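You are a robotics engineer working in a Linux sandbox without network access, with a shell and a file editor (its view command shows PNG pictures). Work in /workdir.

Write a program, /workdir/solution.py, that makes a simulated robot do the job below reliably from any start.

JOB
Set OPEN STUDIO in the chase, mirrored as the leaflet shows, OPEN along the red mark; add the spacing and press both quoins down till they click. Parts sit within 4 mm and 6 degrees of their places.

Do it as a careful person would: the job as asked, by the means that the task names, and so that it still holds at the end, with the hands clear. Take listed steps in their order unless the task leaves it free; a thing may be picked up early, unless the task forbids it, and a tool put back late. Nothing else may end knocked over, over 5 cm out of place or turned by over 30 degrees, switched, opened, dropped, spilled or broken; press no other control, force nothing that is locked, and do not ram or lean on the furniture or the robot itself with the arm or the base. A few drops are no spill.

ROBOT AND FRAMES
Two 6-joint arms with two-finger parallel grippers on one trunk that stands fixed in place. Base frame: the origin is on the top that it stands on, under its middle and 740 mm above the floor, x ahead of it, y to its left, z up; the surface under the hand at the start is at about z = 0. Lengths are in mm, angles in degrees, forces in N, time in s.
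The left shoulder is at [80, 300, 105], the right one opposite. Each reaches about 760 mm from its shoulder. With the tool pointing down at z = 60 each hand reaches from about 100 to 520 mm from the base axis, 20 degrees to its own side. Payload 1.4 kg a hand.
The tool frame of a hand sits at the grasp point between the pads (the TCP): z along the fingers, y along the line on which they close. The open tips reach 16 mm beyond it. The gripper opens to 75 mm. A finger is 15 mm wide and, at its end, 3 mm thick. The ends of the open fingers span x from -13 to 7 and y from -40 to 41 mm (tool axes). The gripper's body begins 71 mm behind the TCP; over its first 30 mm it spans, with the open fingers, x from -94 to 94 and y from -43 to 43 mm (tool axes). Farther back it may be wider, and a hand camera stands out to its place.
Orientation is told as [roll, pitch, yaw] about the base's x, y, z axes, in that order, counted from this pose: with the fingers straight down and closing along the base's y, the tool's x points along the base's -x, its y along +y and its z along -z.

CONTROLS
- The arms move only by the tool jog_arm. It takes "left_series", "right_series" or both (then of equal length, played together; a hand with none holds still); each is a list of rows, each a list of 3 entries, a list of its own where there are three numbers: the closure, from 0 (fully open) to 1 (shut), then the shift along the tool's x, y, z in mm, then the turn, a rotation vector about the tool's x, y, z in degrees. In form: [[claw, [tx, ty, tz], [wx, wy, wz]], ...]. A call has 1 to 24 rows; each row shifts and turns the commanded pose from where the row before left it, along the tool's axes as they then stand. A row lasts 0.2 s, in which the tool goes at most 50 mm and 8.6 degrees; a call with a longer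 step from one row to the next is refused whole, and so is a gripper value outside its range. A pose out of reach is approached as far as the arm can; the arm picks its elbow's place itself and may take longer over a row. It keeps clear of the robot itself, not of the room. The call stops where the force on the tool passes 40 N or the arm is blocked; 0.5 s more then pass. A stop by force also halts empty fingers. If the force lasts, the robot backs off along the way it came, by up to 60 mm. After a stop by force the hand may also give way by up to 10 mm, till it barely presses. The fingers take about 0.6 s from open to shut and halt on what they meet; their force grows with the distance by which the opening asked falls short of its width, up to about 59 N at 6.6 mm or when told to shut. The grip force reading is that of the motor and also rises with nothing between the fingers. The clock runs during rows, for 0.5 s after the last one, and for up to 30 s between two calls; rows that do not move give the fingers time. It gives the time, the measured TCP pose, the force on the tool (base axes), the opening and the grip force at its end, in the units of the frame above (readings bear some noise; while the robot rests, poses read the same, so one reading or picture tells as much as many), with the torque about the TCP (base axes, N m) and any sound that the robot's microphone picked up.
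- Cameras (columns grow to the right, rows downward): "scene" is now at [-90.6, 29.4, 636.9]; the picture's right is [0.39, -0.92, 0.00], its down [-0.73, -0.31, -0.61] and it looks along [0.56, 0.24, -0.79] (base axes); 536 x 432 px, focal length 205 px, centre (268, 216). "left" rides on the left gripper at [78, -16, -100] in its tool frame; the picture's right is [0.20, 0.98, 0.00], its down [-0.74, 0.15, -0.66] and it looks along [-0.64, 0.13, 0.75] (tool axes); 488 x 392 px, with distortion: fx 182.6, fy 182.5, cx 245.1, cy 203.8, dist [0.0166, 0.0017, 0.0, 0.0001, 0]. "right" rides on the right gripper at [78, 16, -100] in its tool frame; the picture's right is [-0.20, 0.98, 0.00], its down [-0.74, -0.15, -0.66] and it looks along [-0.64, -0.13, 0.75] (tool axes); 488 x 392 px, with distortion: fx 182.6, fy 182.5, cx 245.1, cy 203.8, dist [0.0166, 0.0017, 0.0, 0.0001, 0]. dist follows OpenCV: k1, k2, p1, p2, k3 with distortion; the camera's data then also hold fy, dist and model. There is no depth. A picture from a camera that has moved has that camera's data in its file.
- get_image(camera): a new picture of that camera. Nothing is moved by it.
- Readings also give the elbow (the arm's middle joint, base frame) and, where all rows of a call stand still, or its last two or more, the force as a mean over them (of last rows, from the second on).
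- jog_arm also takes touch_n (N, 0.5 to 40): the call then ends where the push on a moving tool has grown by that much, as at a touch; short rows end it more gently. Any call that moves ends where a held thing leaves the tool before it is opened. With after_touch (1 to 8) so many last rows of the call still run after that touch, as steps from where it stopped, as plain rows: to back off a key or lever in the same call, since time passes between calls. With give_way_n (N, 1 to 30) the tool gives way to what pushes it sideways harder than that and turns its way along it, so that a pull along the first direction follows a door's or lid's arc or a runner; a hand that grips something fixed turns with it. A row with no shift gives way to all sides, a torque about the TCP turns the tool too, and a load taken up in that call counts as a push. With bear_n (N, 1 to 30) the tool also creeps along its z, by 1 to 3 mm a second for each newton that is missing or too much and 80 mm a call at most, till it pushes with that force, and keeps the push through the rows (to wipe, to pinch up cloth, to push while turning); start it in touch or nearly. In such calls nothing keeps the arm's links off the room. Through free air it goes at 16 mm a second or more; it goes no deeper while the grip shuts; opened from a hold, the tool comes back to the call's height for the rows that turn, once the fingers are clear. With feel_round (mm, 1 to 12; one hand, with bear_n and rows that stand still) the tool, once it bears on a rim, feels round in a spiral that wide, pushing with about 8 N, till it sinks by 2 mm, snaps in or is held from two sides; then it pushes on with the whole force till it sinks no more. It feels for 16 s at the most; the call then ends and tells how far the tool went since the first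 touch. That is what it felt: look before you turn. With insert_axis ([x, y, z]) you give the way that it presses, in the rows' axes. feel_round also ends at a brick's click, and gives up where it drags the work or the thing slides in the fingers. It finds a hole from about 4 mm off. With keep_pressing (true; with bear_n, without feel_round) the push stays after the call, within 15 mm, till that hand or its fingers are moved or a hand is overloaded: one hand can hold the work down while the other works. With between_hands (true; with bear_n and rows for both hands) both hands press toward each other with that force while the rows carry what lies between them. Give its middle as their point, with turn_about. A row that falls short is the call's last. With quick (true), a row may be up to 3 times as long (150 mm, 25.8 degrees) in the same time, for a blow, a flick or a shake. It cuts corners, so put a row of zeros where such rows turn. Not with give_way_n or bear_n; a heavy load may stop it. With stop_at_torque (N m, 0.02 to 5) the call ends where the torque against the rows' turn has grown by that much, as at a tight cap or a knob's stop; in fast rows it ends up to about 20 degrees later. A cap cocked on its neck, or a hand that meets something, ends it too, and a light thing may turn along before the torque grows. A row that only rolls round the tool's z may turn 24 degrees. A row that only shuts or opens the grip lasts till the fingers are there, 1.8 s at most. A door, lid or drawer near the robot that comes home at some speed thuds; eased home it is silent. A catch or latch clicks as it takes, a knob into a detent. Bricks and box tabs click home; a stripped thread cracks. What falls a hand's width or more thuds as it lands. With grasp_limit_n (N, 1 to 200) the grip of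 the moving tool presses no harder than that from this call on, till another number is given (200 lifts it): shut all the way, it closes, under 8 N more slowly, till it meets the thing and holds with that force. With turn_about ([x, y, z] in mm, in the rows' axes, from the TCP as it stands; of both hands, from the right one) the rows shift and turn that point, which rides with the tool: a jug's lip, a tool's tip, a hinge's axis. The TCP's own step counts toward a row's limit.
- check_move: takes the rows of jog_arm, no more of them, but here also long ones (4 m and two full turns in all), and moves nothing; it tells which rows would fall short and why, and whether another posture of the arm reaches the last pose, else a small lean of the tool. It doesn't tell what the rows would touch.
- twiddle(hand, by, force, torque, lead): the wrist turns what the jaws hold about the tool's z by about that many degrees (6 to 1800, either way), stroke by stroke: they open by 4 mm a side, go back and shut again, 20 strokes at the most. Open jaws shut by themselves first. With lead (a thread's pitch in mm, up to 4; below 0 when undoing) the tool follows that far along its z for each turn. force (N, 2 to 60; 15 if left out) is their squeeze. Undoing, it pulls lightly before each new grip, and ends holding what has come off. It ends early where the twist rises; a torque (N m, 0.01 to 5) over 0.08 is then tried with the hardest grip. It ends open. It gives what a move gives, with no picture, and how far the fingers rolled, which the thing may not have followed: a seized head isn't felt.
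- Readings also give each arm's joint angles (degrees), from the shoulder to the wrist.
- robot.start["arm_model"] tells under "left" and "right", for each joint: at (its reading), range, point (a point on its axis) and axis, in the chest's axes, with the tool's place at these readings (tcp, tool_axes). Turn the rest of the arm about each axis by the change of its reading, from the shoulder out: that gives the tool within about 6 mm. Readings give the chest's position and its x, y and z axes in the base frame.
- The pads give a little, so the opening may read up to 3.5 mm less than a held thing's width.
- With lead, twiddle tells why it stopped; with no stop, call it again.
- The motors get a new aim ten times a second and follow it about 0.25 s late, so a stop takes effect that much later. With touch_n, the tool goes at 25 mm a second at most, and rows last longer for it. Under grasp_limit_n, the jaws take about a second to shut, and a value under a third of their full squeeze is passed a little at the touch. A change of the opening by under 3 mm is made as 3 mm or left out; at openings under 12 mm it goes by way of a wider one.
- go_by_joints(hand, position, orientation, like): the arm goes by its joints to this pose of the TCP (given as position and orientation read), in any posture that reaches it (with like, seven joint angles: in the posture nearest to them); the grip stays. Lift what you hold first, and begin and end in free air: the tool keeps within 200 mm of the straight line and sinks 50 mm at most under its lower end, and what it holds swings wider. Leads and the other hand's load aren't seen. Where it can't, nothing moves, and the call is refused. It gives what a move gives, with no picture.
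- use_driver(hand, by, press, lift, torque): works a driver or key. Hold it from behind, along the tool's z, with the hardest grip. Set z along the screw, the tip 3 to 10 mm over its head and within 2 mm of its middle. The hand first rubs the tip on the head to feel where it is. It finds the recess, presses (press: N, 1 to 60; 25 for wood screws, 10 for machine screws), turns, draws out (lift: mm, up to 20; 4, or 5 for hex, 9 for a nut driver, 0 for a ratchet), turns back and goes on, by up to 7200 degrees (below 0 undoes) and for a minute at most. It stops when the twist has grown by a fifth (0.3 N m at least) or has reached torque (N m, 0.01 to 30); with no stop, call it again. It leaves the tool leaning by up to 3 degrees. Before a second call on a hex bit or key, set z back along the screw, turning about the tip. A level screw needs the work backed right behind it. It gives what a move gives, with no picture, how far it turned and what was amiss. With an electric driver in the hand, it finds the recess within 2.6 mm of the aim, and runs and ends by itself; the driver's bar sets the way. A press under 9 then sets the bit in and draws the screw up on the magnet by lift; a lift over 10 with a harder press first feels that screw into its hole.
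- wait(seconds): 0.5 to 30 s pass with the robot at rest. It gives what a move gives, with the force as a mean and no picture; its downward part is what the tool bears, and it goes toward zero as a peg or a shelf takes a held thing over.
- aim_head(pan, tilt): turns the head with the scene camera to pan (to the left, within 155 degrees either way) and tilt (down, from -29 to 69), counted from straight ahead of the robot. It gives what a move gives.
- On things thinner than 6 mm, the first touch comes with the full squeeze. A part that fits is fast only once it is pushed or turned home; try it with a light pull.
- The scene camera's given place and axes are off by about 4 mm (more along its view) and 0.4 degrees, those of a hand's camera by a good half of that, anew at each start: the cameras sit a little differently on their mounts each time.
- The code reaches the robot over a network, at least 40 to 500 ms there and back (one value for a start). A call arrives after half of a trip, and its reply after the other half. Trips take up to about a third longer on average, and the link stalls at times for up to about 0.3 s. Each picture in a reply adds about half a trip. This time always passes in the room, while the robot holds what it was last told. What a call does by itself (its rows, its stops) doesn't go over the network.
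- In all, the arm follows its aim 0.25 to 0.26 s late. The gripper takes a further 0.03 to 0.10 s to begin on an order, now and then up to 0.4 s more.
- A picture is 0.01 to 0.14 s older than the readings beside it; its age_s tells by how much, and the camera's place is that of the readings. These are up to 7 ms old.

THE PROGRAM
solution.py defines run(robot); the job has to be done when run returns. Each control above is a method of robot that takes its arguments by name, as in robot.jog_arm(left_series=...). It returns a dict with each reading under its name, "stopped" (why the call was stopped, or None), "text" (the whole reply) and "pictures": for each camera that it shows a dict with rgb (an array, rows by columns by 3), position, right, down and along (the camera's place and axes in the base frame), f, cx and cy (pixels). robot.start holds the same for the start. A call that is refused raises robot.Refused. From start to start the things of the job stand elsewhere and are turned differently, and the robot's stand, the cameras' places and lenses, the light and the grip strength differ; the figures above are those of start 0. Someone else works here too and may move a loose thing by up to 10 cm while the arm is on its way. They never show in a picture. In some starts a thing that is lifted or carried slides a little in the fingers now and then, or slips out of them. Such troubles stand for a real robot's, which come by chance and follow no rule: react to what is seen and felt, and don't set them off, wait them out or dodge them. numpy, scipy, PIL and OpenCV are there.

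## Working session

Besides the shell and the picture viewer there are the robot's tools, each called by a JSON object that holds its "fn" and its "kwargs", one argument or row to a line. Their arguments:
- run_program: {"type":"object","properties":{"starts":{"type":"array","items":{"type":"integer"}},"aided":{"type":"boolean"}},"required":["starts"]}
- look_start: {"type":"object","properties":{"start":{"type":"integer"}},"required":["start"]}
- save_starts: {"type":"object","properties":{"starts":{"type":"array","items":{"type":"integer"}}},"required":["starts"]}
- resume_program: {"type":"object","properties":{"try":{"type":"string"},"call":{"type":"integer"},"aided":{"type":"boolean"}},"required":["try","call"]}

Start 0 reads:
t: 0.0
left_position: [397.4, 296.7, 100.1]
left_orientation: [-0.2, 1.3, 0.0]
left_wrist_force: [-1.0, 1.1, -0.3]
left_moment: [0.03, -0.03, 0.0]
left_gripper_width: 74.9
left_grasp_force: 0.0
left_joint angles: [0.4, 25.7, 0.0, 78.8, 76.7, 89.8, 0.4]
left_elbow: [194.9, 298.9, 343.3]
right_position: [394.8, -296.8, 121.5]
right_orientation: [0.3, 2.6, -0.2]
right_wrist_force: [-0.3, -0.4, -0.1]
right_moment: [0.0, 0.0, 0.01]
right_gripper_width: 74.9
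right_grasp_force: 0.0
right_joint angles: [0.3, 26.5, 0.0, 73.1, 83.0, 89.7, 0.5]
right_elbow: [198.1, -299.1, 341.1]
chest position: [0.0, 0.0, 105.0]
chest axes: [[1.0, 0.0, 0.0], [0.0, 1.0, 0.0], [0.0, 0.0, 1.0]]
head pan, tilt: [23.0, 52.5]
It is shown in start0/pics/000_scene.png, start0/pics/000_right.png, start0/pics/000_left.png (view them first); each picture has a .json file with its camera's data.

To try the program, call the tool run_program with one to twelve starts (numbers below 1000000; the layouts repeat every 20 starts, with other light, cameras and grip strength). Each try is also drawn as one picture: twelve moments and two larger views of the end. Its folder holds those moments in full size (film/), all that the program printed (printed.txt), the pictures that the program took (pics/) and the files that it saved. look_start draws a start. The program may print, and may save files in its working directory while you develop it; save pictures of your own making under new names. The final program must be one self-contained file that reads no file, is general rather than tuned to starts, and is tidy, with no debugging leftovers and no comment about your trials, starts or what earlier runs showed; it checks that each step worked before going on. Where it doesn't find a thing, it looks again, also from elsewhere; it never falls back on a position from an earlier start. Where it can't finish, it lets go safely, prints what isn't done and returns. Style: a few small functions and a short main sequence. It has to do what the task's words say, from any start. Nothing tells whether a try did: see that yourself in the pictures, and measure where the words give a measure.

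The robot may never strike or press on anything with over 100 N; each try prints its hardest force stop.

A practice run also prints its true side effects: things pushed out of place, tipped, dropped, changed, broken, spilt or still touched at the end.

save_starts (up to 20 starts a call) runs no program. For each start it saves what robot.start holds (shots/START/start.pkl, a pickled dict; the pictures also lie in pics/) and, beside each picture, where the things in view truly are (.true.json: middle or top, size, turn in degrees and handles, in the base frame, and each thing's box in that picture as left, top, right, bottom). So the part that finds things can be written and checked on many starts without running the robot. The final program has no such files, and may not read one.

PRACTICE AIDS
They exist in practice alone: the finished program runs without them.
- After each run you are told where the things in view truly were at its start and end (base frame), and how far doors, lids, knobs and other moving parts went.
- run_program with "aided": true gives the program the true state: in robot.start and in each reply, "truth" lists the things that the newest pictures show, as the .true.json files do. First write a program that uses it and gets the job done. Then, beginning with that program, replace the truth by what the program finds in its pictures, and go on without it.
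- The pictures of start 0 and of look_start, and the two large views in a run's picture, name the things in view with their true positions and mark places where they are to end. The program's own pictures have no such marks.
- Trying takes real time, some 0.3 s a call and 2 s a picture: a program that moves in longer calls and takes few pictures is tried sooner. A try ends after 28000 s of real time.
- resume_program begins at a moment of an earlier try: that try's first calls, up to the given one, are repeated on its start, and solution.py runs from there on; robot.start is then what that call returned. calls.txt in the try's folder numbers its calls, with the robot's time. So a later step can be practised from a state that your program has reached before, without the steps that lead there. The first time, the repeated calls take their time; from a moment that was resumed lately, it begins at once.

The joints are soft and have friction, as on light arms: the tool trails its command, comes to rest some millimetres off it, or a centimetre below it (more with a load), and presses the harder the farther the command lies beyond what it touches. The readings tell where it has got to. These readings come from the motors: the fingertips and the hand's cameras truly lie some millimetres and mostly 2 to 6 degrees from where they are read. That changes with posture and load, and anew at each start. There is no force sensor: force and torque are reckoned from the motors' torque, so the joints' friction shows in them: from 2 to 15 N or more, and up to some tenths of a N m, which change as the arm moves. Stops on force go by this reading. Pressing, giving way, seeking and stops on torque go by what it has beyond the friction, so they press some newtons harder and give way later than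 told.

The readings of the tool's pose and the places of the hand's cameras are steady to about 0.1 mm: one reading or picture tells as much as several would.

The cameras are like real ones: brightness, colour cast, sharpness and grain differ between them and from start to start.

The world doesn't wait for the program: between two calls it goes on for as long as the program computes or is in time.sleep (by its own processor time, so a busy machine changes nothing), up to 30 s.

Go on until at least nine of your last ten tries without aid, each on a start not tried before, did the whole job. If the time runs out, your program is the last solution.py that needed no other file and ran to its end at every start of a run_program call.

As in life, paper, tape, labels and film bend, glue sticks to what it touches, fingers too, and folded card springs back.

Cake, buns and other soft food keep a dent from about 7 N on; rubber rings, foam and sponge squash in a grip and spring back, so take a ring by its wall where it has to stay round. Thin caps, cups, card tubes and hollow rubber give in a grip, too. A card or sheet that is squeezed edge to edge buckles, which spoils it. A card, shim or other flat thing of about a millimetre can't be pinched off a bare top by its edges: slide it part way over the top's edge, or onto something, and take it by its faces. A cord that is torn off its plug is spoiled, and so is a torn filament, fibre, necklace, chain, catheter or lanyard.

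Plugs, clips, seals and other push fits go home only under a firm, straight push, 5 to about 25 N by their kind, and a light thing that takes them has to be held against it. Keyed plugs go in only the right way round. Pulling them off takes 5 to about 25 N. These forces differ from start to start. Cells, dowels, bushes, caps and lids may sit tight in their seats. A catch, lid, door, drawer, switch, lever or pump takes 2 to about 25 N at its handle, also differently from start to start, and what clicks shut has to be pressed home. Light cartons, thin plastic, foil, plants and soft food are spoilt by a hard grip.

```bash
cd /workdir; ls -laR . | head -50; cat start0/pics/*.json; nproc; free -g; python3 -V
```

```text
.:
total 16
drwxr-xr-x  4 agent agent 4096 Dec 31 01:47 .
drwxr-xr-x 22 root  root  4096 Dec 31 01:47 ..
drwxr-xr-x  2 agent agent 4096 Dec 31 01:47 pics
drwxr-xr-x  3 agent agent 4096 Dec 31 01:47 start0

./pics:
total 8
drwxr-xr-x 2 agent agent 4096 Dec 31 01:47 .
drwxr-xr-x 4 agent agent 4096 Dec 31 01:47 ..

./start0:
total 12
drwxr-xr-x 3 agent agent 4096 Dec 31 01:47 .
drwxr-xr-x 4 agent agent 4096 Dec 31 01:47 ..
drwxr-xr-x 2 agent agent 4096 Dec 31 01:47 pics

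./start0/pics:
total 976
drwxr-xr-x 2 agent agent   4096 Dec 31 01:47 .
drwxr-xr-x 3 agent agent   4096 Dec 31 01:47 ..
-rw-r--r-- 1 agent agent    269 Jan  1  1970 000_left.json
-rw-r--r-- 1 agent agent 266396 Jan  1  1970 000_left.png
-rw-r--r-- 1 agent agent    272 Jan  1  1970 000_right.json
-rw-r--r-- 1 agent agent 279572 Jan  1  1970 000_right.png
-rw-r--r-- 1 agent agent    191 Jan  1  1970 000_scene.json
-rw-r--r-- 1 agent agent 422580 Jan  1  1970 000_scene.png
{"position": [322.1, 281.3, 202.3], "right": [-0.2024, 0.9793, 0.0002], "down": [0.7519, 0.1553, 0.6407], "along": [0.6274, 0.1298, -0.7678], "f": 182.6, "cx": 245.1, "cy": 203.8, "fy": 182.5, "dist": [0.0166, 0.0017, 0.0, 0.0001, 0], "model": "radial", "age_s": 0.043}{"position": [320.9, -281.1, 225.5], "right": [0.2066, 0.9784, -0.0045], "down": [0.7655, -0.1588, 0.6235], "along": [0.6094, -0.1323, -0.7817], "f": 182.6, "cx": 245.1, "cy": 203.8, "fy": 182.5, "dist": [0.0166, 0.0017, 0.0, 0.0001, 0], "model": "radial", "age_s": 0.028}{"position": [-90.6, 29.4, 636.9], "right": [0.3903, -0.9207, 0.0], "down": [-0.73, -0.3094, -0.6093], "along": [0.561, 0.2378, -0.7929], "f": 205.4, "cx": 268.0, "cy": 216.0, "age_s": 0.018}2
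               total        used        free      shared  buff/cache   available
Mem:               3           0           3           0           0           3
Swap:              0           0           0
Python 3.13.15
```

View /workdir/start0/pics/000_scene.png

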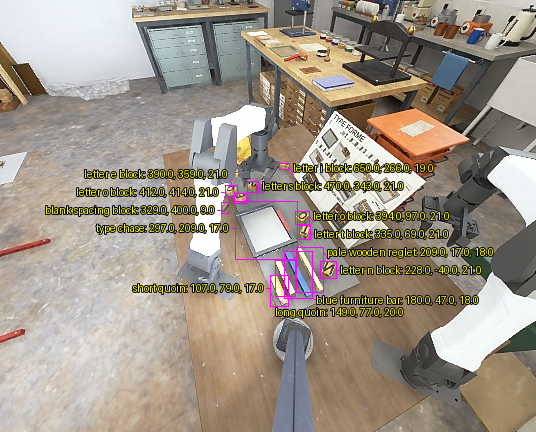

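View /workdir/start0/pics/000_right.png

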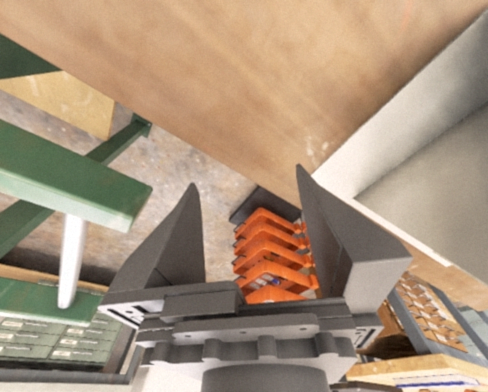

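View /workdir/start0/pics/000_left.png

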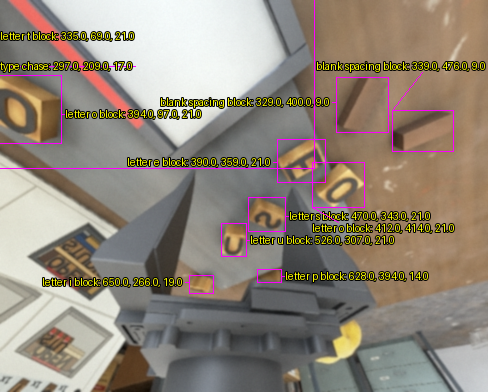

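{"fn": "save_starts", "kwargs": {
  "starts": [0,1,2,3,4,5,6,7,8,9,10,11,12,13,14,15,16,17,18,19]
}}

```text
shots/0: start.pkl, pics/000_scene.true.json, pics/000_right.true.json, pics/000_left.true.json
start 1: the simulator could not run this start; take another
shots/2: start.pkl, pics/000_scene.true.json, pics/000_right.true.json, pics/000_left.true.json
shots/3: start.pkl, pics/000_scene.true.json, pics/000_right.true.json, pics/000_left.true.json
shots/4: start.pkl, pics/000_scene.true.json, pics/000_right.true.json, pics/000_left.true.json
shots/5: start.pkl, pics/000_scene.true.json, pics/000_right.true.json, pics/000_left.true.json
shots/6: start.pkl, pics/000_scene.true.json, pics/000_right.true.json, pics/000_left.true.json
shots/7: start.pkl, pics/000_scene.true.json, pics/000_right.true.json, pics/000_left.true.json
shots/8: start.pkl, pics/000_scene.true.json, pics/000_right.true.json, pics/000_left.true.json
shots/9: start.pkl, pics/000_scene.true.json, pics/000_right.true.json, pics/000_left.true.json
shots/10: start.pkl, pics/000_scene.true.json, pics/000_right.true.json, pics/000_left.true.json
shots/11: start.pkl, pics/000_scene.true.json, pics/000_right.true.json, pics/000_left.true.json
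shots/12: start.pkl, pics/000_scene.true.json, pics/000_right.true.json, pics/000_left.true.json
shots/13: start.pkl, pics/000_scene.true.json, pics/000_right.true.json, pics/000_left.true.json
shots/14: start.pkl, pics/000_scene.true.json, pics/000_right.true.json, pics/000_left.true.json
shots/15: start.pkl, pics/000_scene.true.json, pics/000_right.true.json, pics/000_left.true.json
shots/16: start.pkl, pics/000_scene.true.json, pics/000_right.true.json, pics/000_left.true.json
shots/17: start.pkl, pics/000_scene.true.json, pics/000_right.true.json, pics/000_left.true.json
shots/18: start.pkl, pics/000_scene.true.json, pics/000_right.true.json, pics/000_left.true.json
shots/19: start.pkl, pics/000_scene.true.json, pics/000_right.true.json, pics/000_left.true.json
```

{"fn": "look_start", "kwargs": {
  "start": 1
}}

```text
start 1: the simulator could not run this start; take another
```

```bash
cd /workdir; ls -R shots/0; cat shots/0/pics/000_scene.true.json; echo; cat shots/0/pics/000_left.true.json; python3 -c "
import pickle
d=pickle.load(open('shots/0/start.pkl','rb'))
for k,v in d.items():
    if k!='pictures': print(k,':',v)
print({k:list(v) for k,v in d['pictures'].items()})
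"; pip list 2>/dev/null; which gcc g++ cc
```

```text
shots/0:
pics
start.pkl

shots/0/pics:
000_left.json
000_left.png
000_left.true.json
000_right.json
000_right.png
000_right.true.json
000_scene.json
000_scene.png
000_scene.true.json
{"time_s": 0.0, "things": [{"name": "type chase", "centre": [297.0, 209.0, 17.0], "size": [198.0, 160.0, 16.0], "yaw": -134.0, "tilt": 0, "foot_top_z": [9.0, 25.0], "box": [235, 201, 297, 259]}, {"name": "blank spacing block", "centre": [329.0, 400.0, 9.0], "size": [20.0, 42.0, 18.0], "yaw": 88.0, "tilt": 0, "foot_top_z": [0.0, 18.0], "box": [221, 202, 229, 213]}, {"name": "letter o block", "centre": [394.0, 97.0, 21.0], "size": [30.0, 42.0, 23.0], "yaw": 67.0, "tilt": 0, "foot_top_z": [9.0, 32.0], "box": [295, 211, 309, 224]}, {"name": "letter p block", "centre": [628.0, 394.0, 14.0], "size": [27.0, 42.0, 23.0], "yaw": 37.0, "tilt": 90, "foot_top_z": [0.0, 27.0]}, {"name": "letter e block", "centre": [390.0, 359.0, 21.0], "size": [24.0, 42.0, 23.0], "yaw": -135.0, "tilt": 0, "foot_top_z": [9.0, 32.0], "box": [234, 193, 246, 203]}, {"name": "letter n block", "centre": [228.0, -40.0, 21.0], "size": [31.0, 42.0, 23.0], "yaw": 83.0, "tilt": 0, "foot_top_z": [9.0, 32.0], "box": [320, 261, 336, 278]}, {"name": "blank spacing block", "centre": [339.0, 476.0, 9.0], "size": [20.0, 42.0, 18.0], "yaw": 39.0, "tilt": 0, "foot_top_z": [0.0, 18.0]}, {"name": "letter s block", "centre": [470.0, 343.0, 21.0], "size": [26.0, 42.0, 23.0], "yaw": 164.0, "tilt": 0, "foot_top_z": [9.0, 32.0], "box": [247, 181, 258, 192]}, {"name": "letter t block", "centre": [335.0, 69.0, 21.0], "size": [25.0, 42.0, 23.0], "yaw": 87.0, "tilt": 0, "foot_top_z": [9.0, 32.0], "box": [299, 225, 310, 239]}, {"name": "letter u block", "centre": [526.0, 307.0, 21.0], "size": [29.0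, 42.0, 23.0], "yaw": 90.0, "tilt": 0, "foot_top_z": [9.0, 32.0]}, {"name": "letter i block", "centre": [650.0, 266.0, 19.0], "size": [13.0, 42.0, 23.0], "yaw": -137.0, "tilt": 24, "foot_top_z": [0.0, 38.0], "box": [279, 163, 289, 169]}, {"name": "letter o block", "centre": [412.0, 414.0, 21.0], "size": [30.0, 42.0, 23.0], "yaw": 63.0, "tilt": 0, "foot_top_z": [9.0, 32.0], "box": [225, 185, 237, 196]}, {"name": "pale wooden reglet", "centre": [209.0, 17.0, 18.0], "size": [153.0, 13.0, 18.0], "yaw": -135.0, "tilt": 0, "foot_top_z": [9.0, 27.0], "box": [296, 247, 323, 292]}, {"name": "blue furniture bar", "centre": [180.0, 47.0, 18.0], "size": [153.0, 17.0, 18.0], "yaw": -135.0, "tilt": 0, "foot_top_z": [9.0, 27.0], "box": [284, 251, 312, 298]}, {"name": "long quoin", "centre": [149.0, 77.0, 20.0], "size": [110.0, 16.0, 21.0], "yaw": -135.0, "tilt": 0, "foot_top_z": [9.0, 30.0], "box": [275, 260, 295, 296]}, {"name": "short quoin", "centre": [107.0, 79.0, 17.0], "size": [16.0, 85.0, 21.0], "yaw": -46.0, "tilt": 90, "foot_top_z": [9.0, 25.0], "box": [270, 275, 288, 306]}]}
{"time_s": 0.0, "things": [{"name": "type chase", "centre": [297.0, 209.0, 17.0], "size": [198.0, 160.0, 16.0], "yaw": -134.0, "tilt": 0, "foot_top_z": [9.0, 25.0], "box": [-2, -8, 314, 168]}, {"name": "blank spacing block", "centre": [329.0, 400.0, 9.0], "size": [20.0, 42.0, 18.0], "yaw": 88.0, "tilt": 0, "foot_top_z": [0.0, 18.0], "box": [336, 77, 388, 132]}, {"name": "letter o block", "centre": [394.0, 97.0, 21.0], "size": [30.0, 42.0, 23.0], "yaw": 67.0, "tilt": 0, "foot_top_z": [9.0, 32.0], "box": [-8, 75, 61, 143]}, {"name": "letter p block", "centre": [628.0, 394.0, 14.0], "size": [27.0, 42.0, 23.0], "yaw": 37.0, "tilt": 90, "foot_top_z": [0.0, 27.0], "box": [257, 269, 281, 282]}, {"name": "letter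 e block", "centre": [390.0, 359.0, 21.0], "size": [24.0, 42.0, 23.0], "yaw": -135.0, "tilt": 0, "foot_top_z": [9.0, 32.0], "box": [277, 139, 325, 182]}, {"name": "letter n block", "centre": [228.0, -40.0, 21.0], "size": [31.0, 42.0, 23.0], "yaw": 83.0, "tilt": 0, "foot_top_z": [9.0, 32.0]}, {"name": "blank spacing block", "centre": [339.0, 476.0, 9.0], "size": [20.0, 42.0, 18.0], "yaw": 39.0, "tilt": 0, "foot_top_z": [0.0, 18.0], "box": [392, 110, 453, 151]}, {"name": "letter s block", "centre": [470.0, 343.0, 21.0], "size": [26.0, 42.0, 23.0], "yaw": 164.0, "tilt": 0, "foot_top_z": [9.0, 32.0], "box": [248, 197, 285, 231]}, {"name": "letter t block", "centre": [335.0, 69.0, 21.0], "size": [25.0, 42.0, 23.0], "yaw": 87.0, "tilt": 0, "foot_top_z": [9.0, 32.0], "box": [-19, 23, -5, 54]}, {"name": "letter u block", "centre": [526.0, 307.0, 21.0], "size": [29.0, 42.0, 23.0], "yaw": 90.0, "tilt": 0, "foot_top_z": [9.0, 32.0], "box": [221, 223, 246, 256]}, {"name": "letter i block", "centre": [650.0, 266.0, 19.0], "size": [13.0, 42.0, 23.0], "yaw": -137.0, "tilt": 24, "foot_top_z": [0.0, 38.0], "box": [189, 275, 213, 293]}, {"name": "letter o block", "centre": [412.0, 414.0, 21.0], "size": [30.0, 42.0, 23.0], "yaw": 63.0, "tilt": 0, "foot_top_z": [9.0, 32.0], "box": [312, 162, 364, 207]}, {"name": "pale wooden reglet", "centre": [209.0, 17.0, 18.0], "size": [153.0, 13.0, 18.0], "yaw": -135.0, "tilt": 0, "foot_top_z": [9.0, 27.0]}, {"name": "blue furniture bar", "centre": [180.0, 47.0, 18.0], "size": [153.0, 17.0, 18.0], "yaw": -135.0, "tilt": 0, "foot_top_z": [9.0, 27.0]}, {"name": "long quoin", "centre": [149.0, 77.0, 20.0], "size": [110.0, 16.0, 21.0], "yaw": -135.0, "tilt": 0, "foot_top_z": [9.0, 30.0]}, {"name": "short quoin", "centre": [107.0, 79.0, 17.0], "size": [16.0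, 85.0, 21.0], "yaw": -46.0, "tilt": 90, "foot_top_z": [9.0, 25.0]}]}stopped : None
text : t: 0.0
left_position: [397.4, 296.7, 100.1]
left_orientation: [-0.2, 1.3, 0.0]
left_wrist_force: [-1.0, 1.1, -0.3]
left_moment: [0.03, -0.03, 0.0]
left_gripper_width: 74.9
left_grasp_force: 0.0
left_joint angles: [0.4, 25.7, 0.0, 78.8, 76.7, 89.8, 0.4]
left_elbow: [194.9, 298.9, 343.3]
right_position: [394.8, -296.8, 121.5]
right_orientation: [0.3, 2.6, -0.2]
right_wrist_force: [-0.3, -0.4, -0.1]
right_moment: [0.0, 0.0, 0.01]
right_gripper_width: 74.9
right_grasp_force: 0.0
right_joint angles: [0.3, 26.5, 0.0, 73.1, 83.0, 89.7, 0.5]
right_elbow: [198.1, -299.1, 341.1]
chest position: [0.0, 0.0, 105.0]
chest axes: [[1.0, 0.0, 0.0], [0.0, 1.0, 0.0], [0.0, 0.0, 1.0]]
head pan, tilt: [23.0, 52.5]
t : 0.0
left_position : [397.4, 296.7, 100.1]
left_orientation : [-0.2, 1.3, 0.0]
left_wrist_force : [-1.0, 1.1, -0.3]
left_moment : [0.03, -0.03, 0.0]
left_gripper_width : 74.9
left_grasp_force : 0.0
left_joint angles : [0.4, 25.7, 0.0, 78.8, 76.7, 89.8, 0.4]
left_elbow : [194.9, 298.9, 343.3]
right_position : [394.8, -296.8, 121.5]
right_orientation : [0.3, 2.6, -0.2]
right_wrist_force : [-0.3, -0.4, -0.1]
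right_moment : [0.0, 0.0, 0.01]
right_gripper_width : 74.9
right_grasp_force : 0.0
right_joint angles : [0.3, 26.5, 0.0, 73.1, 83.0, 89.7, 0.5]
right_elbow : [198.1, -299.1, 341.1]
chest position : [0.0, 0.0, 105.0]
chest axes : [[1.0, 0.0, 0.0], [0.0, 1.0, 0.0], [0.0, 0.0, 1.0]]
head pan, tilt : [23.0, 52.5]
arm_model : {'left': {'at': [0.4, 25.72, 0.0, 78.82, 76.74, 89.79, 0.43], 'range': [[-148.0, 173.0], [-88.0, 118.0], [0.0, 0.0], [2.0, 175.0], [-88.0, 88.0], [2.0, 178.0], [-118.0, 118.0]], 'point': [[60.0, 300.0, -40.9], [80.0, 299.8, 0.0], [80.0, 299.8, 0.0], [194.6, 299.0, 237.9], [446.8, 297.2, 234.4], [484.6, 297.0, 159.6], [444.3, 297.2, 125.2]], 'axis': [[0.0, 0.0, -1.0], [0.0071, 1.0, 0.0], [0.0, 0.0, 0.0], [0.0071, 1.0, 0.0], [0.0071, 1.0, 0.0], [0.9997, -0.0071, -0.0224], [0.0224, 0.0036, 0.9997]], 'slides': [False, False, False, False, False, False, False], 'tcp': [397.4, 296.7, -4.8], 'tool_axes': [[-0.9998, -0.0005, 0.0224], [-0.0005, 1.0, -0.0036], [-0.0224, -0.0036, -0.9997]]}, 'right': {'at': [0.33, 26.5, 0.0, 73.1, 82.95, 89.72, 0.48], 'range': [[-148.0, 173.0], [-88.0, 118.0], [0.0, 0.0], [2.0, 175.0], [-88.0, 88.0], [2.0, 178.0], [-118.0, 118.0]], 'point': [[60.0, -300.0, -40.9], [80.0, -299.9, 0.0], [80.0, -299.9, 0.0], [197.8, -299.2, 236.3], [449.4, -297.8, 254.6], [485.5, -297.6, 178.9], [444.5, -297.6, 145.4]], 'axis': [[0.0, 0.0, 1.0], [-0.0057, 1.0, 0.0], [0.0, 0.0, 0.0], [-0.0057, 1.0, 0.0], [-0.0057, 1.0, 0.0], [-0.999, -0.0057, 0.0445], [-0.0446, 0.0047, -0.999]], 'slides': [False, False, False, False, False, False, False], 'tcp': [394.7, -296.9, 16.5], 'tool_axes': [[-0.999, 0.0027, 0.0446], [0.0029, 1.0, 0.0046], [-0.0446, 0.0047, -0.999]]}}
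{'scene': ['position', 'right', 'down', 'along', 'f', 'cx', 'cy', 'age_s', 'rgb'], 'right': ['position', 'right', 'down', 'along', 'f', 'cx', 'cy', 'fy', 'dist', 'model', 'age_s', 'rgb'], 'left': ['position', 'right', 'down', 'along', 'f', 'cx', 'cy', 'fy', 'dist', 'model', 'age_s', 'rgb']}which: no gcc in (/usr/local/sbin:/usr/local/bin:/usr/sbin:/usr/bin:/sbin:/bin)
which: no g++ in (/usr/local/sbin:/usr/local/bin:/usr/sbin:/usr/bin:/sbin:/bin)
which: no cc in (/usr/local/sbin:/usr/local/bin:/usr/sbin:/usr/bin:/sbin:/bin)
```

{"fn": "look_start", "kwargs": {
  "start": 2
}}

```text
t: 0.0
left_position: [392.6, 296.4, 111.0]
left_orientation: [-0.3, 2.5, 0.0]
left_wrist_force: [0.6, 0.3, 0.0]
left_moment: [0.0, 0.01, 0.0]
left_gripper_width: 75.0
left_grasp_force: 0.1
left_joint angles: [0.4, 25.8, 0.0, 76.5, 80.2, 89.7, 0.4]
left_elbow: [195.1, 299.1, 342.8]
right_position: [397.7, -296.3, 117.9]
right_orientation: [0.3, 2.1, 0.1]
right_wrist_force: [0.3, 0.5, 0.5]
right_moment: [-0.03, 0.01, 0.03]
right_gripper_width: 75.0
right_grasp_force: 0.0
right_joint angles: [0.4, 26.7, 0.0, 73.5, 81.8, 89.7, 0.3]
right_elbow: [198.9, -299.0, 341.0]
chest position: [0.0, 0.1, 104.9]
chest axes: [[1.0, 0.0, 0.0], [0.0, 1.0, 0.0], [0.0, 0.0, 1.0]]
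head pan, tilt: [9.6, 55.1]
pictures: runs/003_start2/pics/000_scene.png, runs/003_start2/pics/000_right.png, runs/003_start2/pics/000_left.png
```

View /workdir/runs/003_start2/pics/000_scene.png

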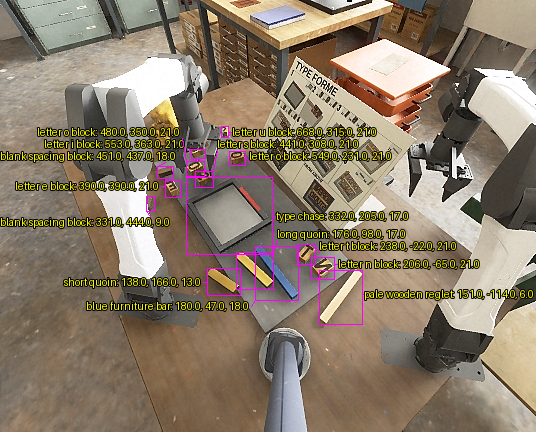

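```bash
cd /workdir; mkdir -p tmp; python3 -c "
import pickle, cv2, numpy as np
ims=[]
for s in [0,2,3,4,5,6]:
    d=pickle.load(open(f'shots/{s}/start.pkl','rb'))
    ims.append(d['pictures']['scene']['rgb'][:,:,::-1])
cv2.imwrite('tmp/m.png',np.vstack([np.hstack(ims[:3]),np.hstack(ims[3:])]))
im=ims[0]
cv2.imwrite('tmp/z.png',cv2.resize(im[100:320,180:440],None,fx=5,fy=5,interpolation=cv2.INTER_CUBIC))
"
python3 -c "
import json,glob
for s in range(8,20):
    d=json.load(open(f'shots/{s}/pics/000_scene.true.json'))
    print('---',s)
    for t in d['things']:
        print('  ',t['name'][:14].ljust(14),[int(v) for v in t['centre']],int(t['yaw']),t['tilt'],[int(v) for v in t['foot_top_z']])
"
```

```text
--- 8
   type chase     [332, 205, 17] -135 0 [9, 25]
   blank spacing  [477, 348, 18] -19 0 [9, 27]
   letter o block [409, 45, 21] -121 0 [9, 32]
   letter p block [484, 238, 21] -147 0 [9, 32]
   letter e block [388, 434, 12] 64 90 [0, 24]
   letter n block [190, -133, 17] -69 13 [0, 34]
   blank spacing  [384, 347, 18] 33 0 [9, 27]
   letter s block [349, 465, 12] -37 0 [0, 23]
   letter t block [323, 28, 21] 77 0 [9, 32]
   letter u block [579, 370, 21] -13 0 [9, 32]
   letter d block [525, 407, 21] 29 0 [9, 32]
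   letter i block [649, 297, 21] -165 0 [9, 32]
   letter o block [525, 583, 12] -2 0 [0, 23]
   pale wooden re [229, -30, 18] 97 0 [9, 27]
   blue furniture [180, 47, 18] -135 0 [9, 27]
   long quoin     [149, 77, 20] -135 0 [9, 30]
--- 9
   type chase     [272, 274, 17] 47 0 [9, 25]
   blank spacing  [358, 432, 9] 170 0 [0, 18]
   letter o block [410, 47, 21] 158 0 [9, 32]
   letter p block [564, 355, 21] 78 0 [9, 32]
   letter e block [390, 359, 21] -135 0 [9, 32]
   letter n block [187, -128, 17] 4 13 [0, 34]
   blank spacing  [465, 355, 18] -6 0 [9, 27]
   letter s block [516, 404, 21] -20 0 [9, 32]
   letter t block [299, -54, 21] 133 0 [9, 32]
   letter u block [523, 306, 21] -85 0 [9, 32]
   letter d block [464, 455, 21] -169 0 [9, 32]
   letter i block [601, 281, 21] 97 0 [9, 32]
   letter o block [436, 405, 21] -135 0 [9, 32]
   pale wooden re [151, -48, 18] 34 0 [9, 27]
   blue furniture [180, 47, 18] -135 0 [9, 27]
   long quoin     [149, 77, 20] -135 0 [9, 30]
--- 10
   type chase     [332, 205, 17] -135 0 [9, 25]
   blank spacing  [519, 390, 18] -1 0 [9, 27]
   letter o block [351, -4, 21] -135 0 [9, 32]
   letter p block [521, 289, 21] 82 0 [9, 32]
   letter e block [458, 603, 12] -162 0 [0, 23]
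   letter n block [216, -115, 21] -147 0 [9, 32]
   blank spacing  [482, 451, 18] -135 0 [9, 27]
   letter s block [441, 308, 21] -135 0 [9, 32]
   letter t block [283, -25, 21] 170 0 [9, 32]
   letter u block [623, 291, 21] 41 0 [9, 32]
   letter d block [565, 442, 18] -90 16 [0, 36]
   letter i block [669, 330, 19] 120 24 [0, 39]
   letter o block [292, 470, 12] 62 0 [0, 23]
   pale wooden re [209, 17, 18] -135 0 [9, 27]
   blue furniture [180, 47, 18] -135 0 [9, 27]
   long quoin     [149, 77, 20] -135 0 [9, 30]
--- 11
   type chase     [327, 233, 17] -132 0 [9, 25]
   blank spacing  [488, 458, 18] 59 0 [9, 27]
   letter o block [529, 142, 17] -47 33 [-1, 35]
   letter p block [645, 298, 21] 20 0 [9, 32]
   letter e block [390, 359, 21] -135 0 [9, 32]
   letter n block [188, -122, 17] -140 24 [0, 33]
   blank spacing  [357, 456, 9] -96 0 [0, 18]
   letter s block [441, 308, 21] -135 0 [9, 32]
   letter t block [364, 36, 21] -138 0 [9, 32]
   letter u block [528, 325, 21] -88 0 [9, 32]
   letter d block [491, 381, 21] -31 0 [9, 32]
   letter i block [638, 384, 7] 58 90 [0, 13]
   letter o block [549, 536, 12] -43 0 [0, 23]
   pale wooden re [208, -28, 18] -47 0 [9, 27]
   blue furniture [236, 130, 18] 136 0 [9, 27]
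   long quoin     [149, 77, 20] -135 0 [9, 30]
--- 12
   type chase     [332, 205, 17] -135 0 [9, 25]
   blank spacing  [487, 354, 18] -135 0 [9, 27]
   letter o block [405, 83, 21] -136 0 [9, 32]
   letter p block [520, 299, 21] -71 0 [9, 32]
   letter e block [354, 388, 17] 18 13 [0, 33]
   letter n block [270, -123, 17] 165 16 [0, 35]
   blank spacing  [532, 475, 14] 10 19 [0, 29]
   letter s block [446, 431, 21] 67 0 [9, 32]
   letter t block [346, -17, 21] -151 0 [9, 32]
   letter u block [645, 313, 21] -124 0 [9, 32]
   letter d block [533, 400, 21] -135 0 [9, 32]
   letter i block [637, 250, 18] 62 21 [0, 37]
   letter o block [407, 361, 21] 146 0 [9, 32]
   pale wooden re [209, 17, 18] -135 0 [9, 27]
   blue furniture [180, 47, 18] -135 0 [9, 27]
   long quoin     [149, 77, 20] -135 0 [9, 30]
--- 13
   type chase     [286, 228, 17] 121 0 [9, 25]
   blank spacing  [546, 553, 9] -70 0 [0, 18]
   letter o block [385, 15, 21] 34 0 [9, 32]
   letter p block [623, 386, 17] -48 17 [0, 35]
   letter e block [286, 459, 12] 37 0 [0, 23]
   letter n block [237, -112, 21] 62 0 [9, 32]
   blank spacing  [552, 418, 18] -135 0 [9, 27]
   letter s block [441, 308, 21] -135 0 [9, 32]
   letter t block [304, -53, 21] 103 0 [9, 32]
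   letter u block [538, 303, 21] -135 0 [9, 32]
   letter d block [453, 409, 21] 70 0 [9, 32]
   letter i block [667, 305, 21] 72 0 [9, 32]
   letter o block [376, 455, 12] -146 0 [0, 23]
   pale wooden re [202, -24, 18] 68 0 [9, 27]
   blue furniture [180, 47, 18] -135 0 [9, 27]
   long quoin     [149, 77, 20] -135 0 [9, 30]
--- 14
   type chase     [332, 205, 17] -135 0 [9, 25]
   blank spacing  [544, 473, 14] -39 14 [0, 28]
   letter o block [389, 82, 21] -178 0 [9, 32]
   letter p block [637, 282, 21] 87 0 [9, 32]
   letter e block [409, 325, 21] 16 0 [9, 32]
   letter n block [223, -16, 21] -68 0 [9, 32]
   blank spacing  [347, 375, 14] 52 16 [0, 29]
   letter s block [317, 429, 12] 155 0 [0, 23]
   letter t block [315, -52, 21] 54 0 [9, 32]
   letter u block [640, 366, 17] 132 18 [0, 35]
   letter d block [467, 352, 21] 46 0 [9, 32]
   letter i block [605, 409, 16] -85 16 [0, 33]
   letter o block [447, 417, 21] 162 0 [9, 32]
   pale wooden re [183, 15, 18] 39 0 [9, 27]
   blue furniture [195, 161, 18] 139 0 [9, 27]
   long quoin     [149, 77, 20] -135 0 [9, 30]
--- 15
   type chase     [287, 223, 17] 144 0 [9, 25]
   blank spacing  [487, 354, 18] -135 0 [9, 27]
   letter o block [424, 93, 21] 34 0 [9, 32]
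   letter p block [682, 328, 17] 161 15 [0, 35]
   letter e block [370, 370, 21] -74 0 [9, 32]
   letter n block [128, -68, 16] -47 15 [0, 33]
   blank spacing  [308, 498, 9] 107 0 [0, 18]
   letter s block [430, 328, 21] 131 0 [9, 32]
   letter t block [378, 32, 21] -7 0 [9, 32]
   letter u block [595, 272, 21] 176 0 [9, 32]
   letter d block [520, 432, 21] 162 0 [9, 32]
   letter i block [542, 363, 21] -51 0 [9, 32]
   letter o block [315, 412, 12] 36 0 [0, 23]
   pale wooden re [209, 17, 18] -135 0 [9, 27]
   blue furniture [180, 47, 18] -135 0 [9, 27]
   long quoin     [167, 83, 17] -137 90 [9, 25]
--- 16
   type chase     [306, 260, 17] 125 0 [9, 25]
   blank spacing  [459, 375, 18] 6 0 [9, 27]
   letter o block [418, 132, 21] 108 0 [9, 32]
   letter p block [629, 391, 16] 70 23 [0, 32]
   letter e block [500, 414, 21] 33 0 [9, 32]
   letter n block [260, -50, 21] -122 0 [9, 32]
   blank spacing  [540, 465, 15] -169 20 [0, 30]
   letter s block [441, 308, 21] -135 0 [9, 32]
   letter t block [363, 48, 21] -180 0 [9, 32]
   letter u block [564, 325, 21] 11 0 [9, 32]
   letter d block [341, 468, 12] -3 0 [0, 23]
   letter i block [492, 257, 21] -135 0 [9, 32]
   letter o block [401, 431, 16] 126 22 [0, 32]
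   pale wooden re [163, -52, 18] -118 0 [9, 27]
   blue furniture [180, 47, 18] -135 0 [9, 27]
   long quoin     [149, 77, 20] -135 0 [9, 30]
--- 17
   type chase     [315, 240, 17] 157 0 [9, 25]
   letter o block [433, 67, 21] -46 0 [9, 32]
   letter p block [649, 255, 17] 26 15 [0, 35]
   letter e block [286, 453, 12] -121 0 [0, 23]
   letter n block [231, -102, 21] -12 0 [9, 32]
   blank spacing  [559, 507, 9] -136 0 [0, 18]
   letter s block [441, 308, 21] -135 0 [9, 32]
   letter t block [300, -20, 21] -119 0 [9, 32]
   letter u block [678, 311, 21] 32 0 [9, 32]
   letter d block [486, 443, 21] 76 0 [9, 32]
   letter i block [509, 277, 21] -172 0 [9, 32]
   letter o block [436, 405, 21] -135 0 [9, 32]
   pale wooden re [150, -88, 16] 45 6 [0, 33]
   blue furniture [192, 165, 18] 131 0 [9, 27]
   long quoin     [149, 77, 20] -135 0 [9, 30]
   short quoin    [124, 129, 17] 114 90 [9, 25]
--- 18
   type chase     [332, 205, 17] -135 0 [9, 25]
   blank spacing  [487, 354, 18] -135 0 [9, 27]
   letter o block [359, 73, 21] -30 0 [9, 32]
   letter p block [628, 379, 18] 83 17 [0, 35]
   letter e block [391, 337, 21] -38 0 [9, 32]
   letter n block [244, -53, 21] -109 0 [9, 32]
   blank spacing  [495, 429, 18] -163 0 [9, 27]
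   letter s block [441, 308, 21] -135 0 [9, 32]
   letter t block [441, 84, 21] 118 0 [9, 32]
   letter u block [579, 320, 21] -44 0 [9, 32]
   letter d block [508, 499, 18] 79 17 [0, 35]
   letter i block [646, 308, 21] 87 0 [9, 32]
   letter o block [358, 471, 12] 86 0 [0, 23]
   pale wooden re [227, -164, 9] -11 0 [0, 18]
   blue furniture [180, 47, 18] -135 0 [9, 27]
   long quoin     [149, 77, 20] -135 0 [9, 30]
--- 19
   type chase     [261, 280, 16] -44 5 [0, 33]
   blank spacing  [487, 354, 18] -135 0 [9, 27]
   letter o block [356, 12, 21] 164 0 [9, 32]
   letter p block [614, 386, 19] 114 20 [0, 38]
   letter e block [390, 359, 21] -135 0 [9, 32]
   letter n block [188, -74, 21] 11 0 [9, 32]
   blank spacing  [362, 452, 9] -122 0 [0, 18]
   letter s block [441, 308, 21] -135 0 [9, 32]
   letter t block [252, -19, 21] -135 0 [9, 32]
   letter u block [414, 199, 21] -96 0 [9, 32]
   letter d block [310, 423, 12] -141 0 [0, 23]
   letter i block [528, 312, 21] -96 0 [9, 32]
   letter o block [555, 453, 18] 8 16 [0, 35]
   pale wooden re [262, -69, 18] 45 0 [9, 27]
   blue furniture [180, 47, 18] -135 0 [9, 27]
   long quoin     [149, 77, 20] -135 0 [9, 30]
```

View /workdir/tmp/m.png

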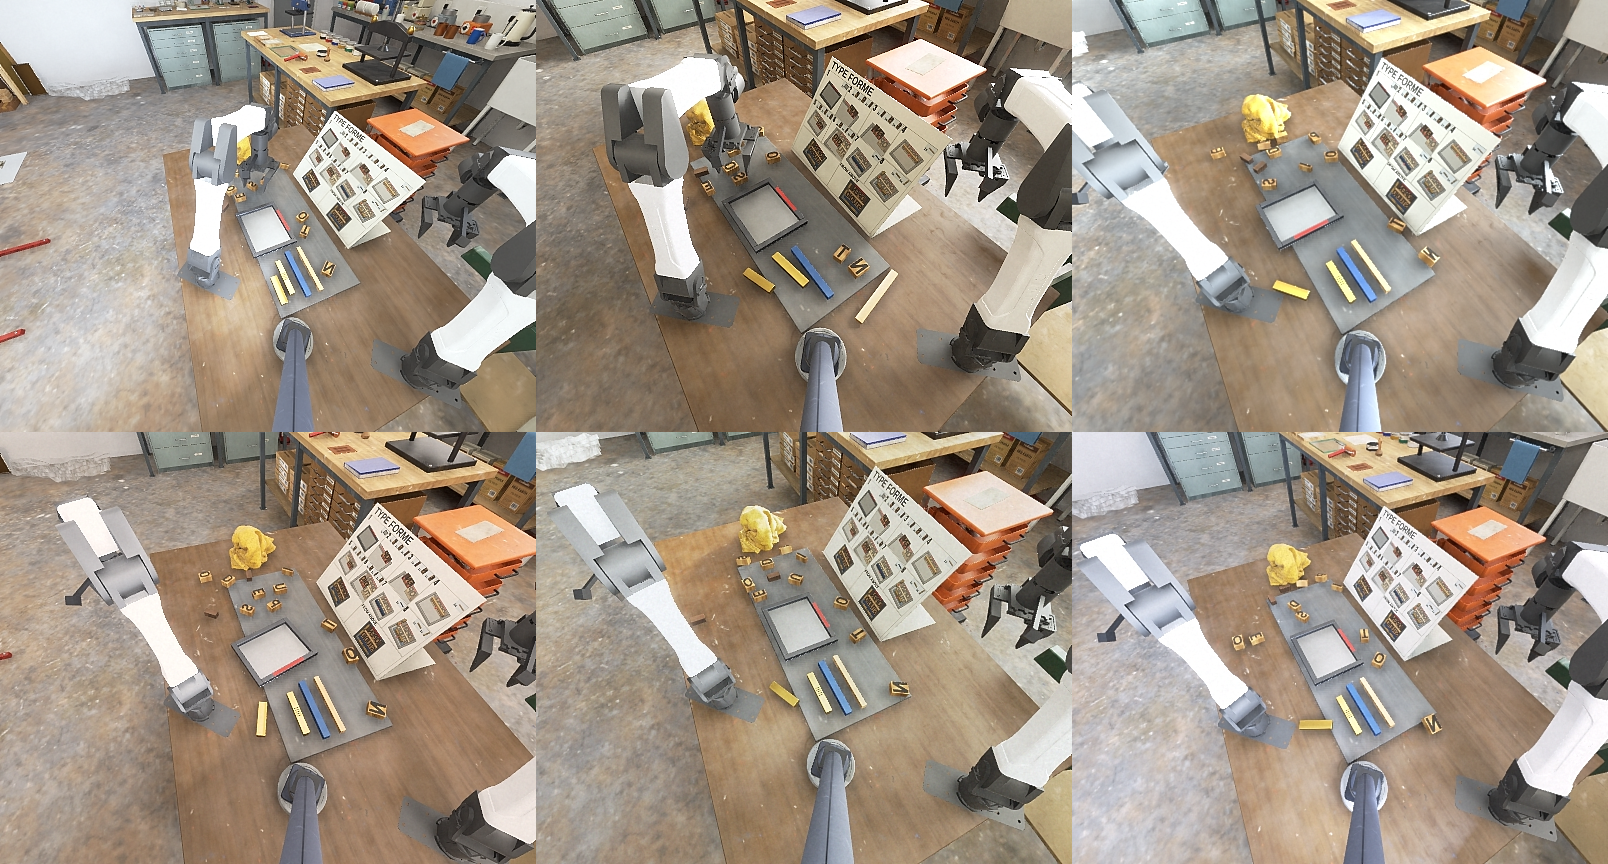

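View /workdir/tmp/z.png

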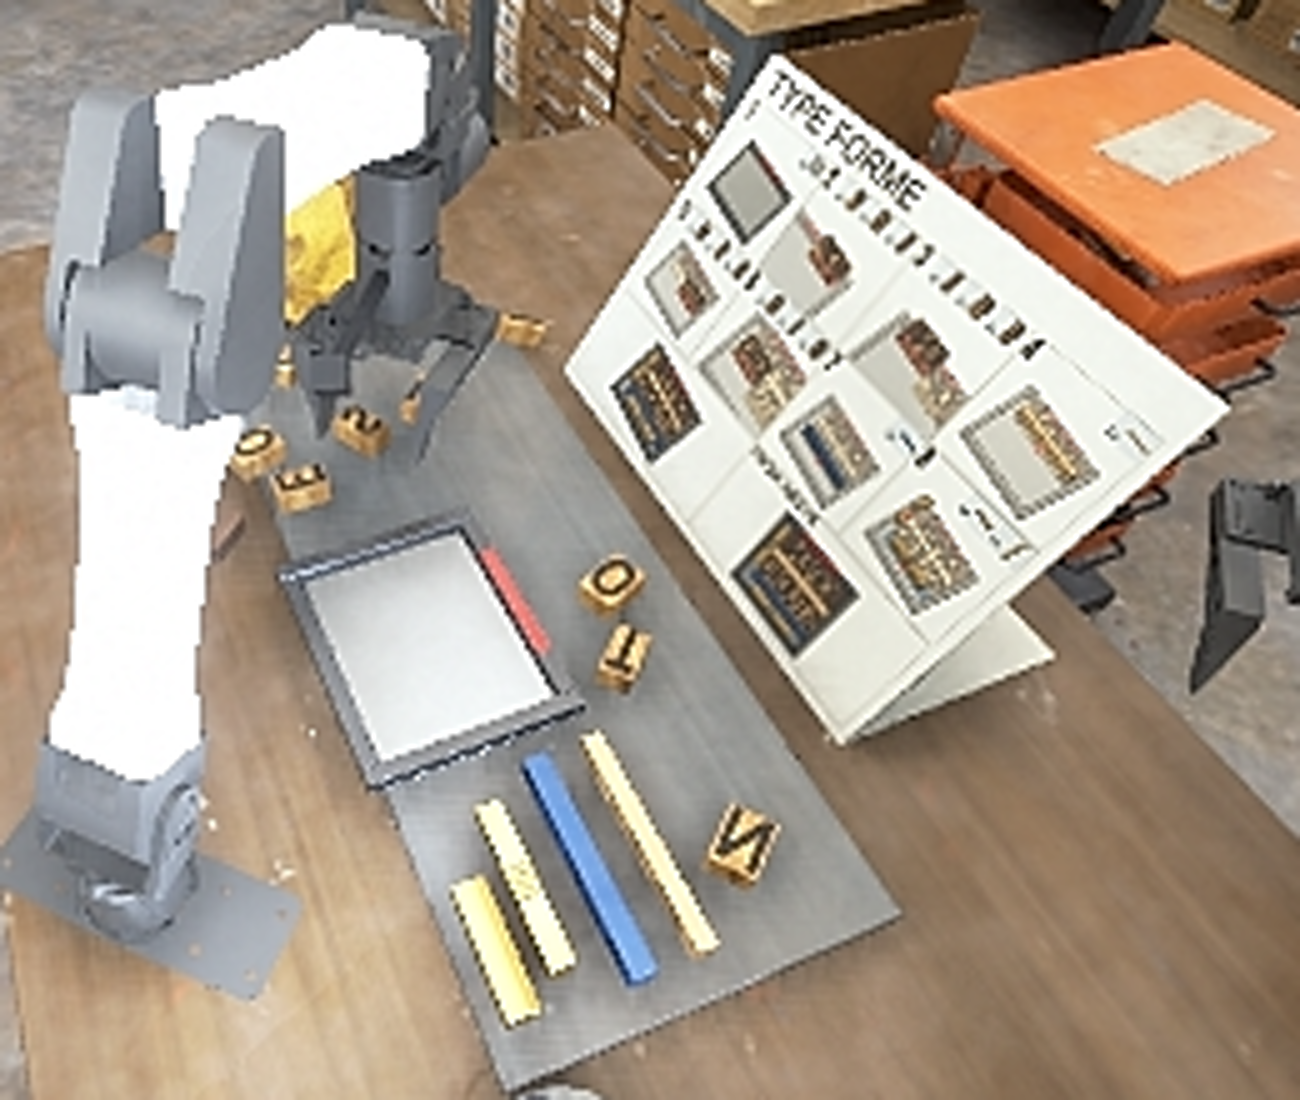

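```bash
cd /workdir; python3 -c "
import pickle, cv2, numpy as np
for s in [0]+list(range(2,20)):
    d=pickle.load(open(f'shots/{s}/start.pkl','rb'))
    p=d['pictures']['scene']
    print(s,d['left_position'],d['left_orientation'],d['right_position'],p['position'],p['f'],p['rgb'].shape,d['head pan, tilt'],d['pictures']['left']['f'],d['pictures']['left']['dist'][:2])
d=pickle.load(open(f'shots/0/start.pkl','rb'))
p=d['pictures']['scene']
def ray(u,v): return np.array(p['along'])+np.array(p['right'])*(u-p['cx'])/p['f']+np.array(p['down'])*(v-p['cy'])/p['f']
o=np.array(p['position'])
def at(u,v,z):
    r=ray(u,v); return o+r*(z-o[2])/r[2]
print(at(293.4,174.4,0),at(348.6,249,0))
for z in (150,200,250,300): print(at(335,111,z),at(425.6,181.6,z))
print('slab',at(180+900/5,100+912/5,9),at(180+510/5,100+1090/5,9))
"
python3 -c "
import pickle, cv2, numpy as np
ims=[]
for s in range(7,19):
    d=pickle.load(open(f'shots/{s}/start.pkl','rb'))
    ims.append(d['pictures']['scene']['rgb'][:,:,::-1])
cv2.imwrite('tmp/m.png',np.vstack([np.hstack(ims[:4]),np.hstack(ims[4:8]),np.hstack(ims[8:])]))
"
```

```text
0 [397.4, 296.7, 100.1] [-0.2, 1.3, 0.0] [394.8, -296.8, 121.5] [-90.6  29.4 636.9] 205.4 (432, 536, 3) [23.0, 52.5] 182.6 [0.0166 0.0017]
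2 [392.6, 296.4, 111.0] [-0.3, 2.5, 0.0] [397.7, -296.3, 117.9] [-88.3  12.2 633.5] 270.9 (432, 536, 3) [9.6, 55.1] 182.6 [0.0166 0.0017]
3 [187.8, 629.0, 106.6] [1.1, 0.0, 0.2] [397.6, -296.2, 117.5] [-89.1  17.5 633.8] 270.4 (432, 536, 3) [13.8, 54.8] 182.6 [0.0166 0.0017]
4 [186.3, 628.8, 114.1] [0.9, 0.4, 0.4] [395.8, -296.7, 122.4] [-95.   32.8 633.6] 259.4 (432, 536, 3) [26.7, 55.0] 182.6 [0.0166 0.0017]
5 [187.1, 628.7, 109.3] [0.9, 0.3, 0.3] [396.9, -296.4, 118.6] [-95.4  24.8 629.5] 260.0 (432, 536, 3) [21.0, 58.3] 182.6 [0.0166 0.0017]
6 [185.9, 626.6, 113.4] [0.5, 0.4, 0.4] [397.8, -296.5, 117.8] [-88.2  23.3 636.9] 245.4 (432, 536, 3) [18.0, 52.5] 182.6 [0.0166 0.0017]
7 [398.3, 296.3, 109.2] [-0.3, 1.1, 0.0] [397.2, -296.4, 118.5] [-85.7  11.5 636.6] 236.3 (432, 536, 3) [8.8, 52.7] 182.6 [0.0166 0.0017]
8 [395.9, 296.3, 109.8] [-0.3, 1.7, 0.0] [398.1, -296.5, 117.9] [-93.6  32.2 634.8] 231.2 (432, 536, 3) [25.9, 54.0] 182.6 [0.0166 0.0017]
9 [393.5, 296.8, 111.0] [-0.2, 2.3, 0.1] [397.7, -299.0, 118.8] [-96.4  25.6 628.8] 235.0 (432, 536, 3) [22.0, 58.9] 182.6 [0.0166 0.0017]
10 [188.3, 628.8, 88.5] [0.9, 0.1, -0.1] [398.4, -296.6, 117.0] [-89.5  27.5 637.3] 243.4 (432, 536, 3) [21.3, 52.2] 182.6 [0.0166 0.0017]
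11 [187.2, 628.5, 108.4] [0.9, 0.3, 0.1] [397.4, -296.5, 118.2] [-100.4   33.4  628.6] 215.1 (432, 536, 3) [29.3, 59.1] 182.6 [0.0166 0.0017]
12 [395.4, 296.7, 110.7] [-0.2, 1.8, 0.0] [397.8, -296.7, 118.2] [-84.7   8.  634.1] 215.5 (432, 536, 3) [6.1, 53.3] 182.6 [0.0166 0.0017]
13 [187.8, 629.1, 108.6] [1.0, 0.1, 0.2] [397.8, -297.0, 117.7] [-81.4  15.1 637.6] 211.8 (432, 536, 3) [10.9, 50.0] 182.6 [0.0166 0.0017]
14 [397.2, 296.3, 107.1] [-0.4, 1.4, -0.1] [399.0, -297.0, 116.4] [-86.3  21.9 638.9] 219.5 (432, 536, 3) [16.5, 50.9] 182.6 [0.0166 0.0017]
15 [396.4, 296.8, 102.1] [-0.2, 1.5, 0.1] [399.8, -299.2, 130.7] [-92.5  16.4 629.8] 257.6 (432, 536, 3) [13.7, 58.1] 182.6 [0.0166 0.0017]
16 [187.6, 628.9, 92.0] [0.9, 0.2, 0.1] [399.8, -299.5, 126.2] [-87.2  23.4 638.3] 222.2 (432, 536, 3) [17.8, 51.4] 182.6 [0.0166 0.0017]
17 [397.1, 296.4, 109.6] [-0.2, 1.4, -0.1] [397.6, -296.5, 118.3] [-89.3  15.9 633.2] 267.3 (432, 536, 3) [12.6, 55.3] 182.6 [0.0166 0.0017]
18 [186.8, 629.0, 109.3] [0.9, 0.4, 0.3] [398.3, -296.8, 118.0] [-95.9  24.  628.7] 223.6 (432, 536, 3) [20.5, 59.0] 182.6 [0.0166 0.0017]
19 [187.3, 629.7, 108.1] [1.1, 0.2, 0.2] [398.3, -296.3, 118.4] [-83.6  11.1 639.3] 215.8 (432, 536, 3) [8.2, 50.6] 182.6 [0.0166 0.0017]
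[629.64962435 206.92260609   0.        ] [336.15309191 -94.43219855   0.        ]
[982.95404542 126.12604785 150.        ] [ 602.00651696 -264.36571137  150.        ]
[872.71025353 116.19320252 200.        ] [ 530.88241376 -234.19876627  200.        ]
[762.46646164 106.26035719 250.        ] [ 459.75831056 -204.03182117  250.        ]
[652.22266975  96.32751185 300.        ] [ 388.63420736 -173.86487608  300.        ]
slab [ 226.45495517 -144.79088487    9.        ] [38.41668324 41.66587182  9.        ]
```

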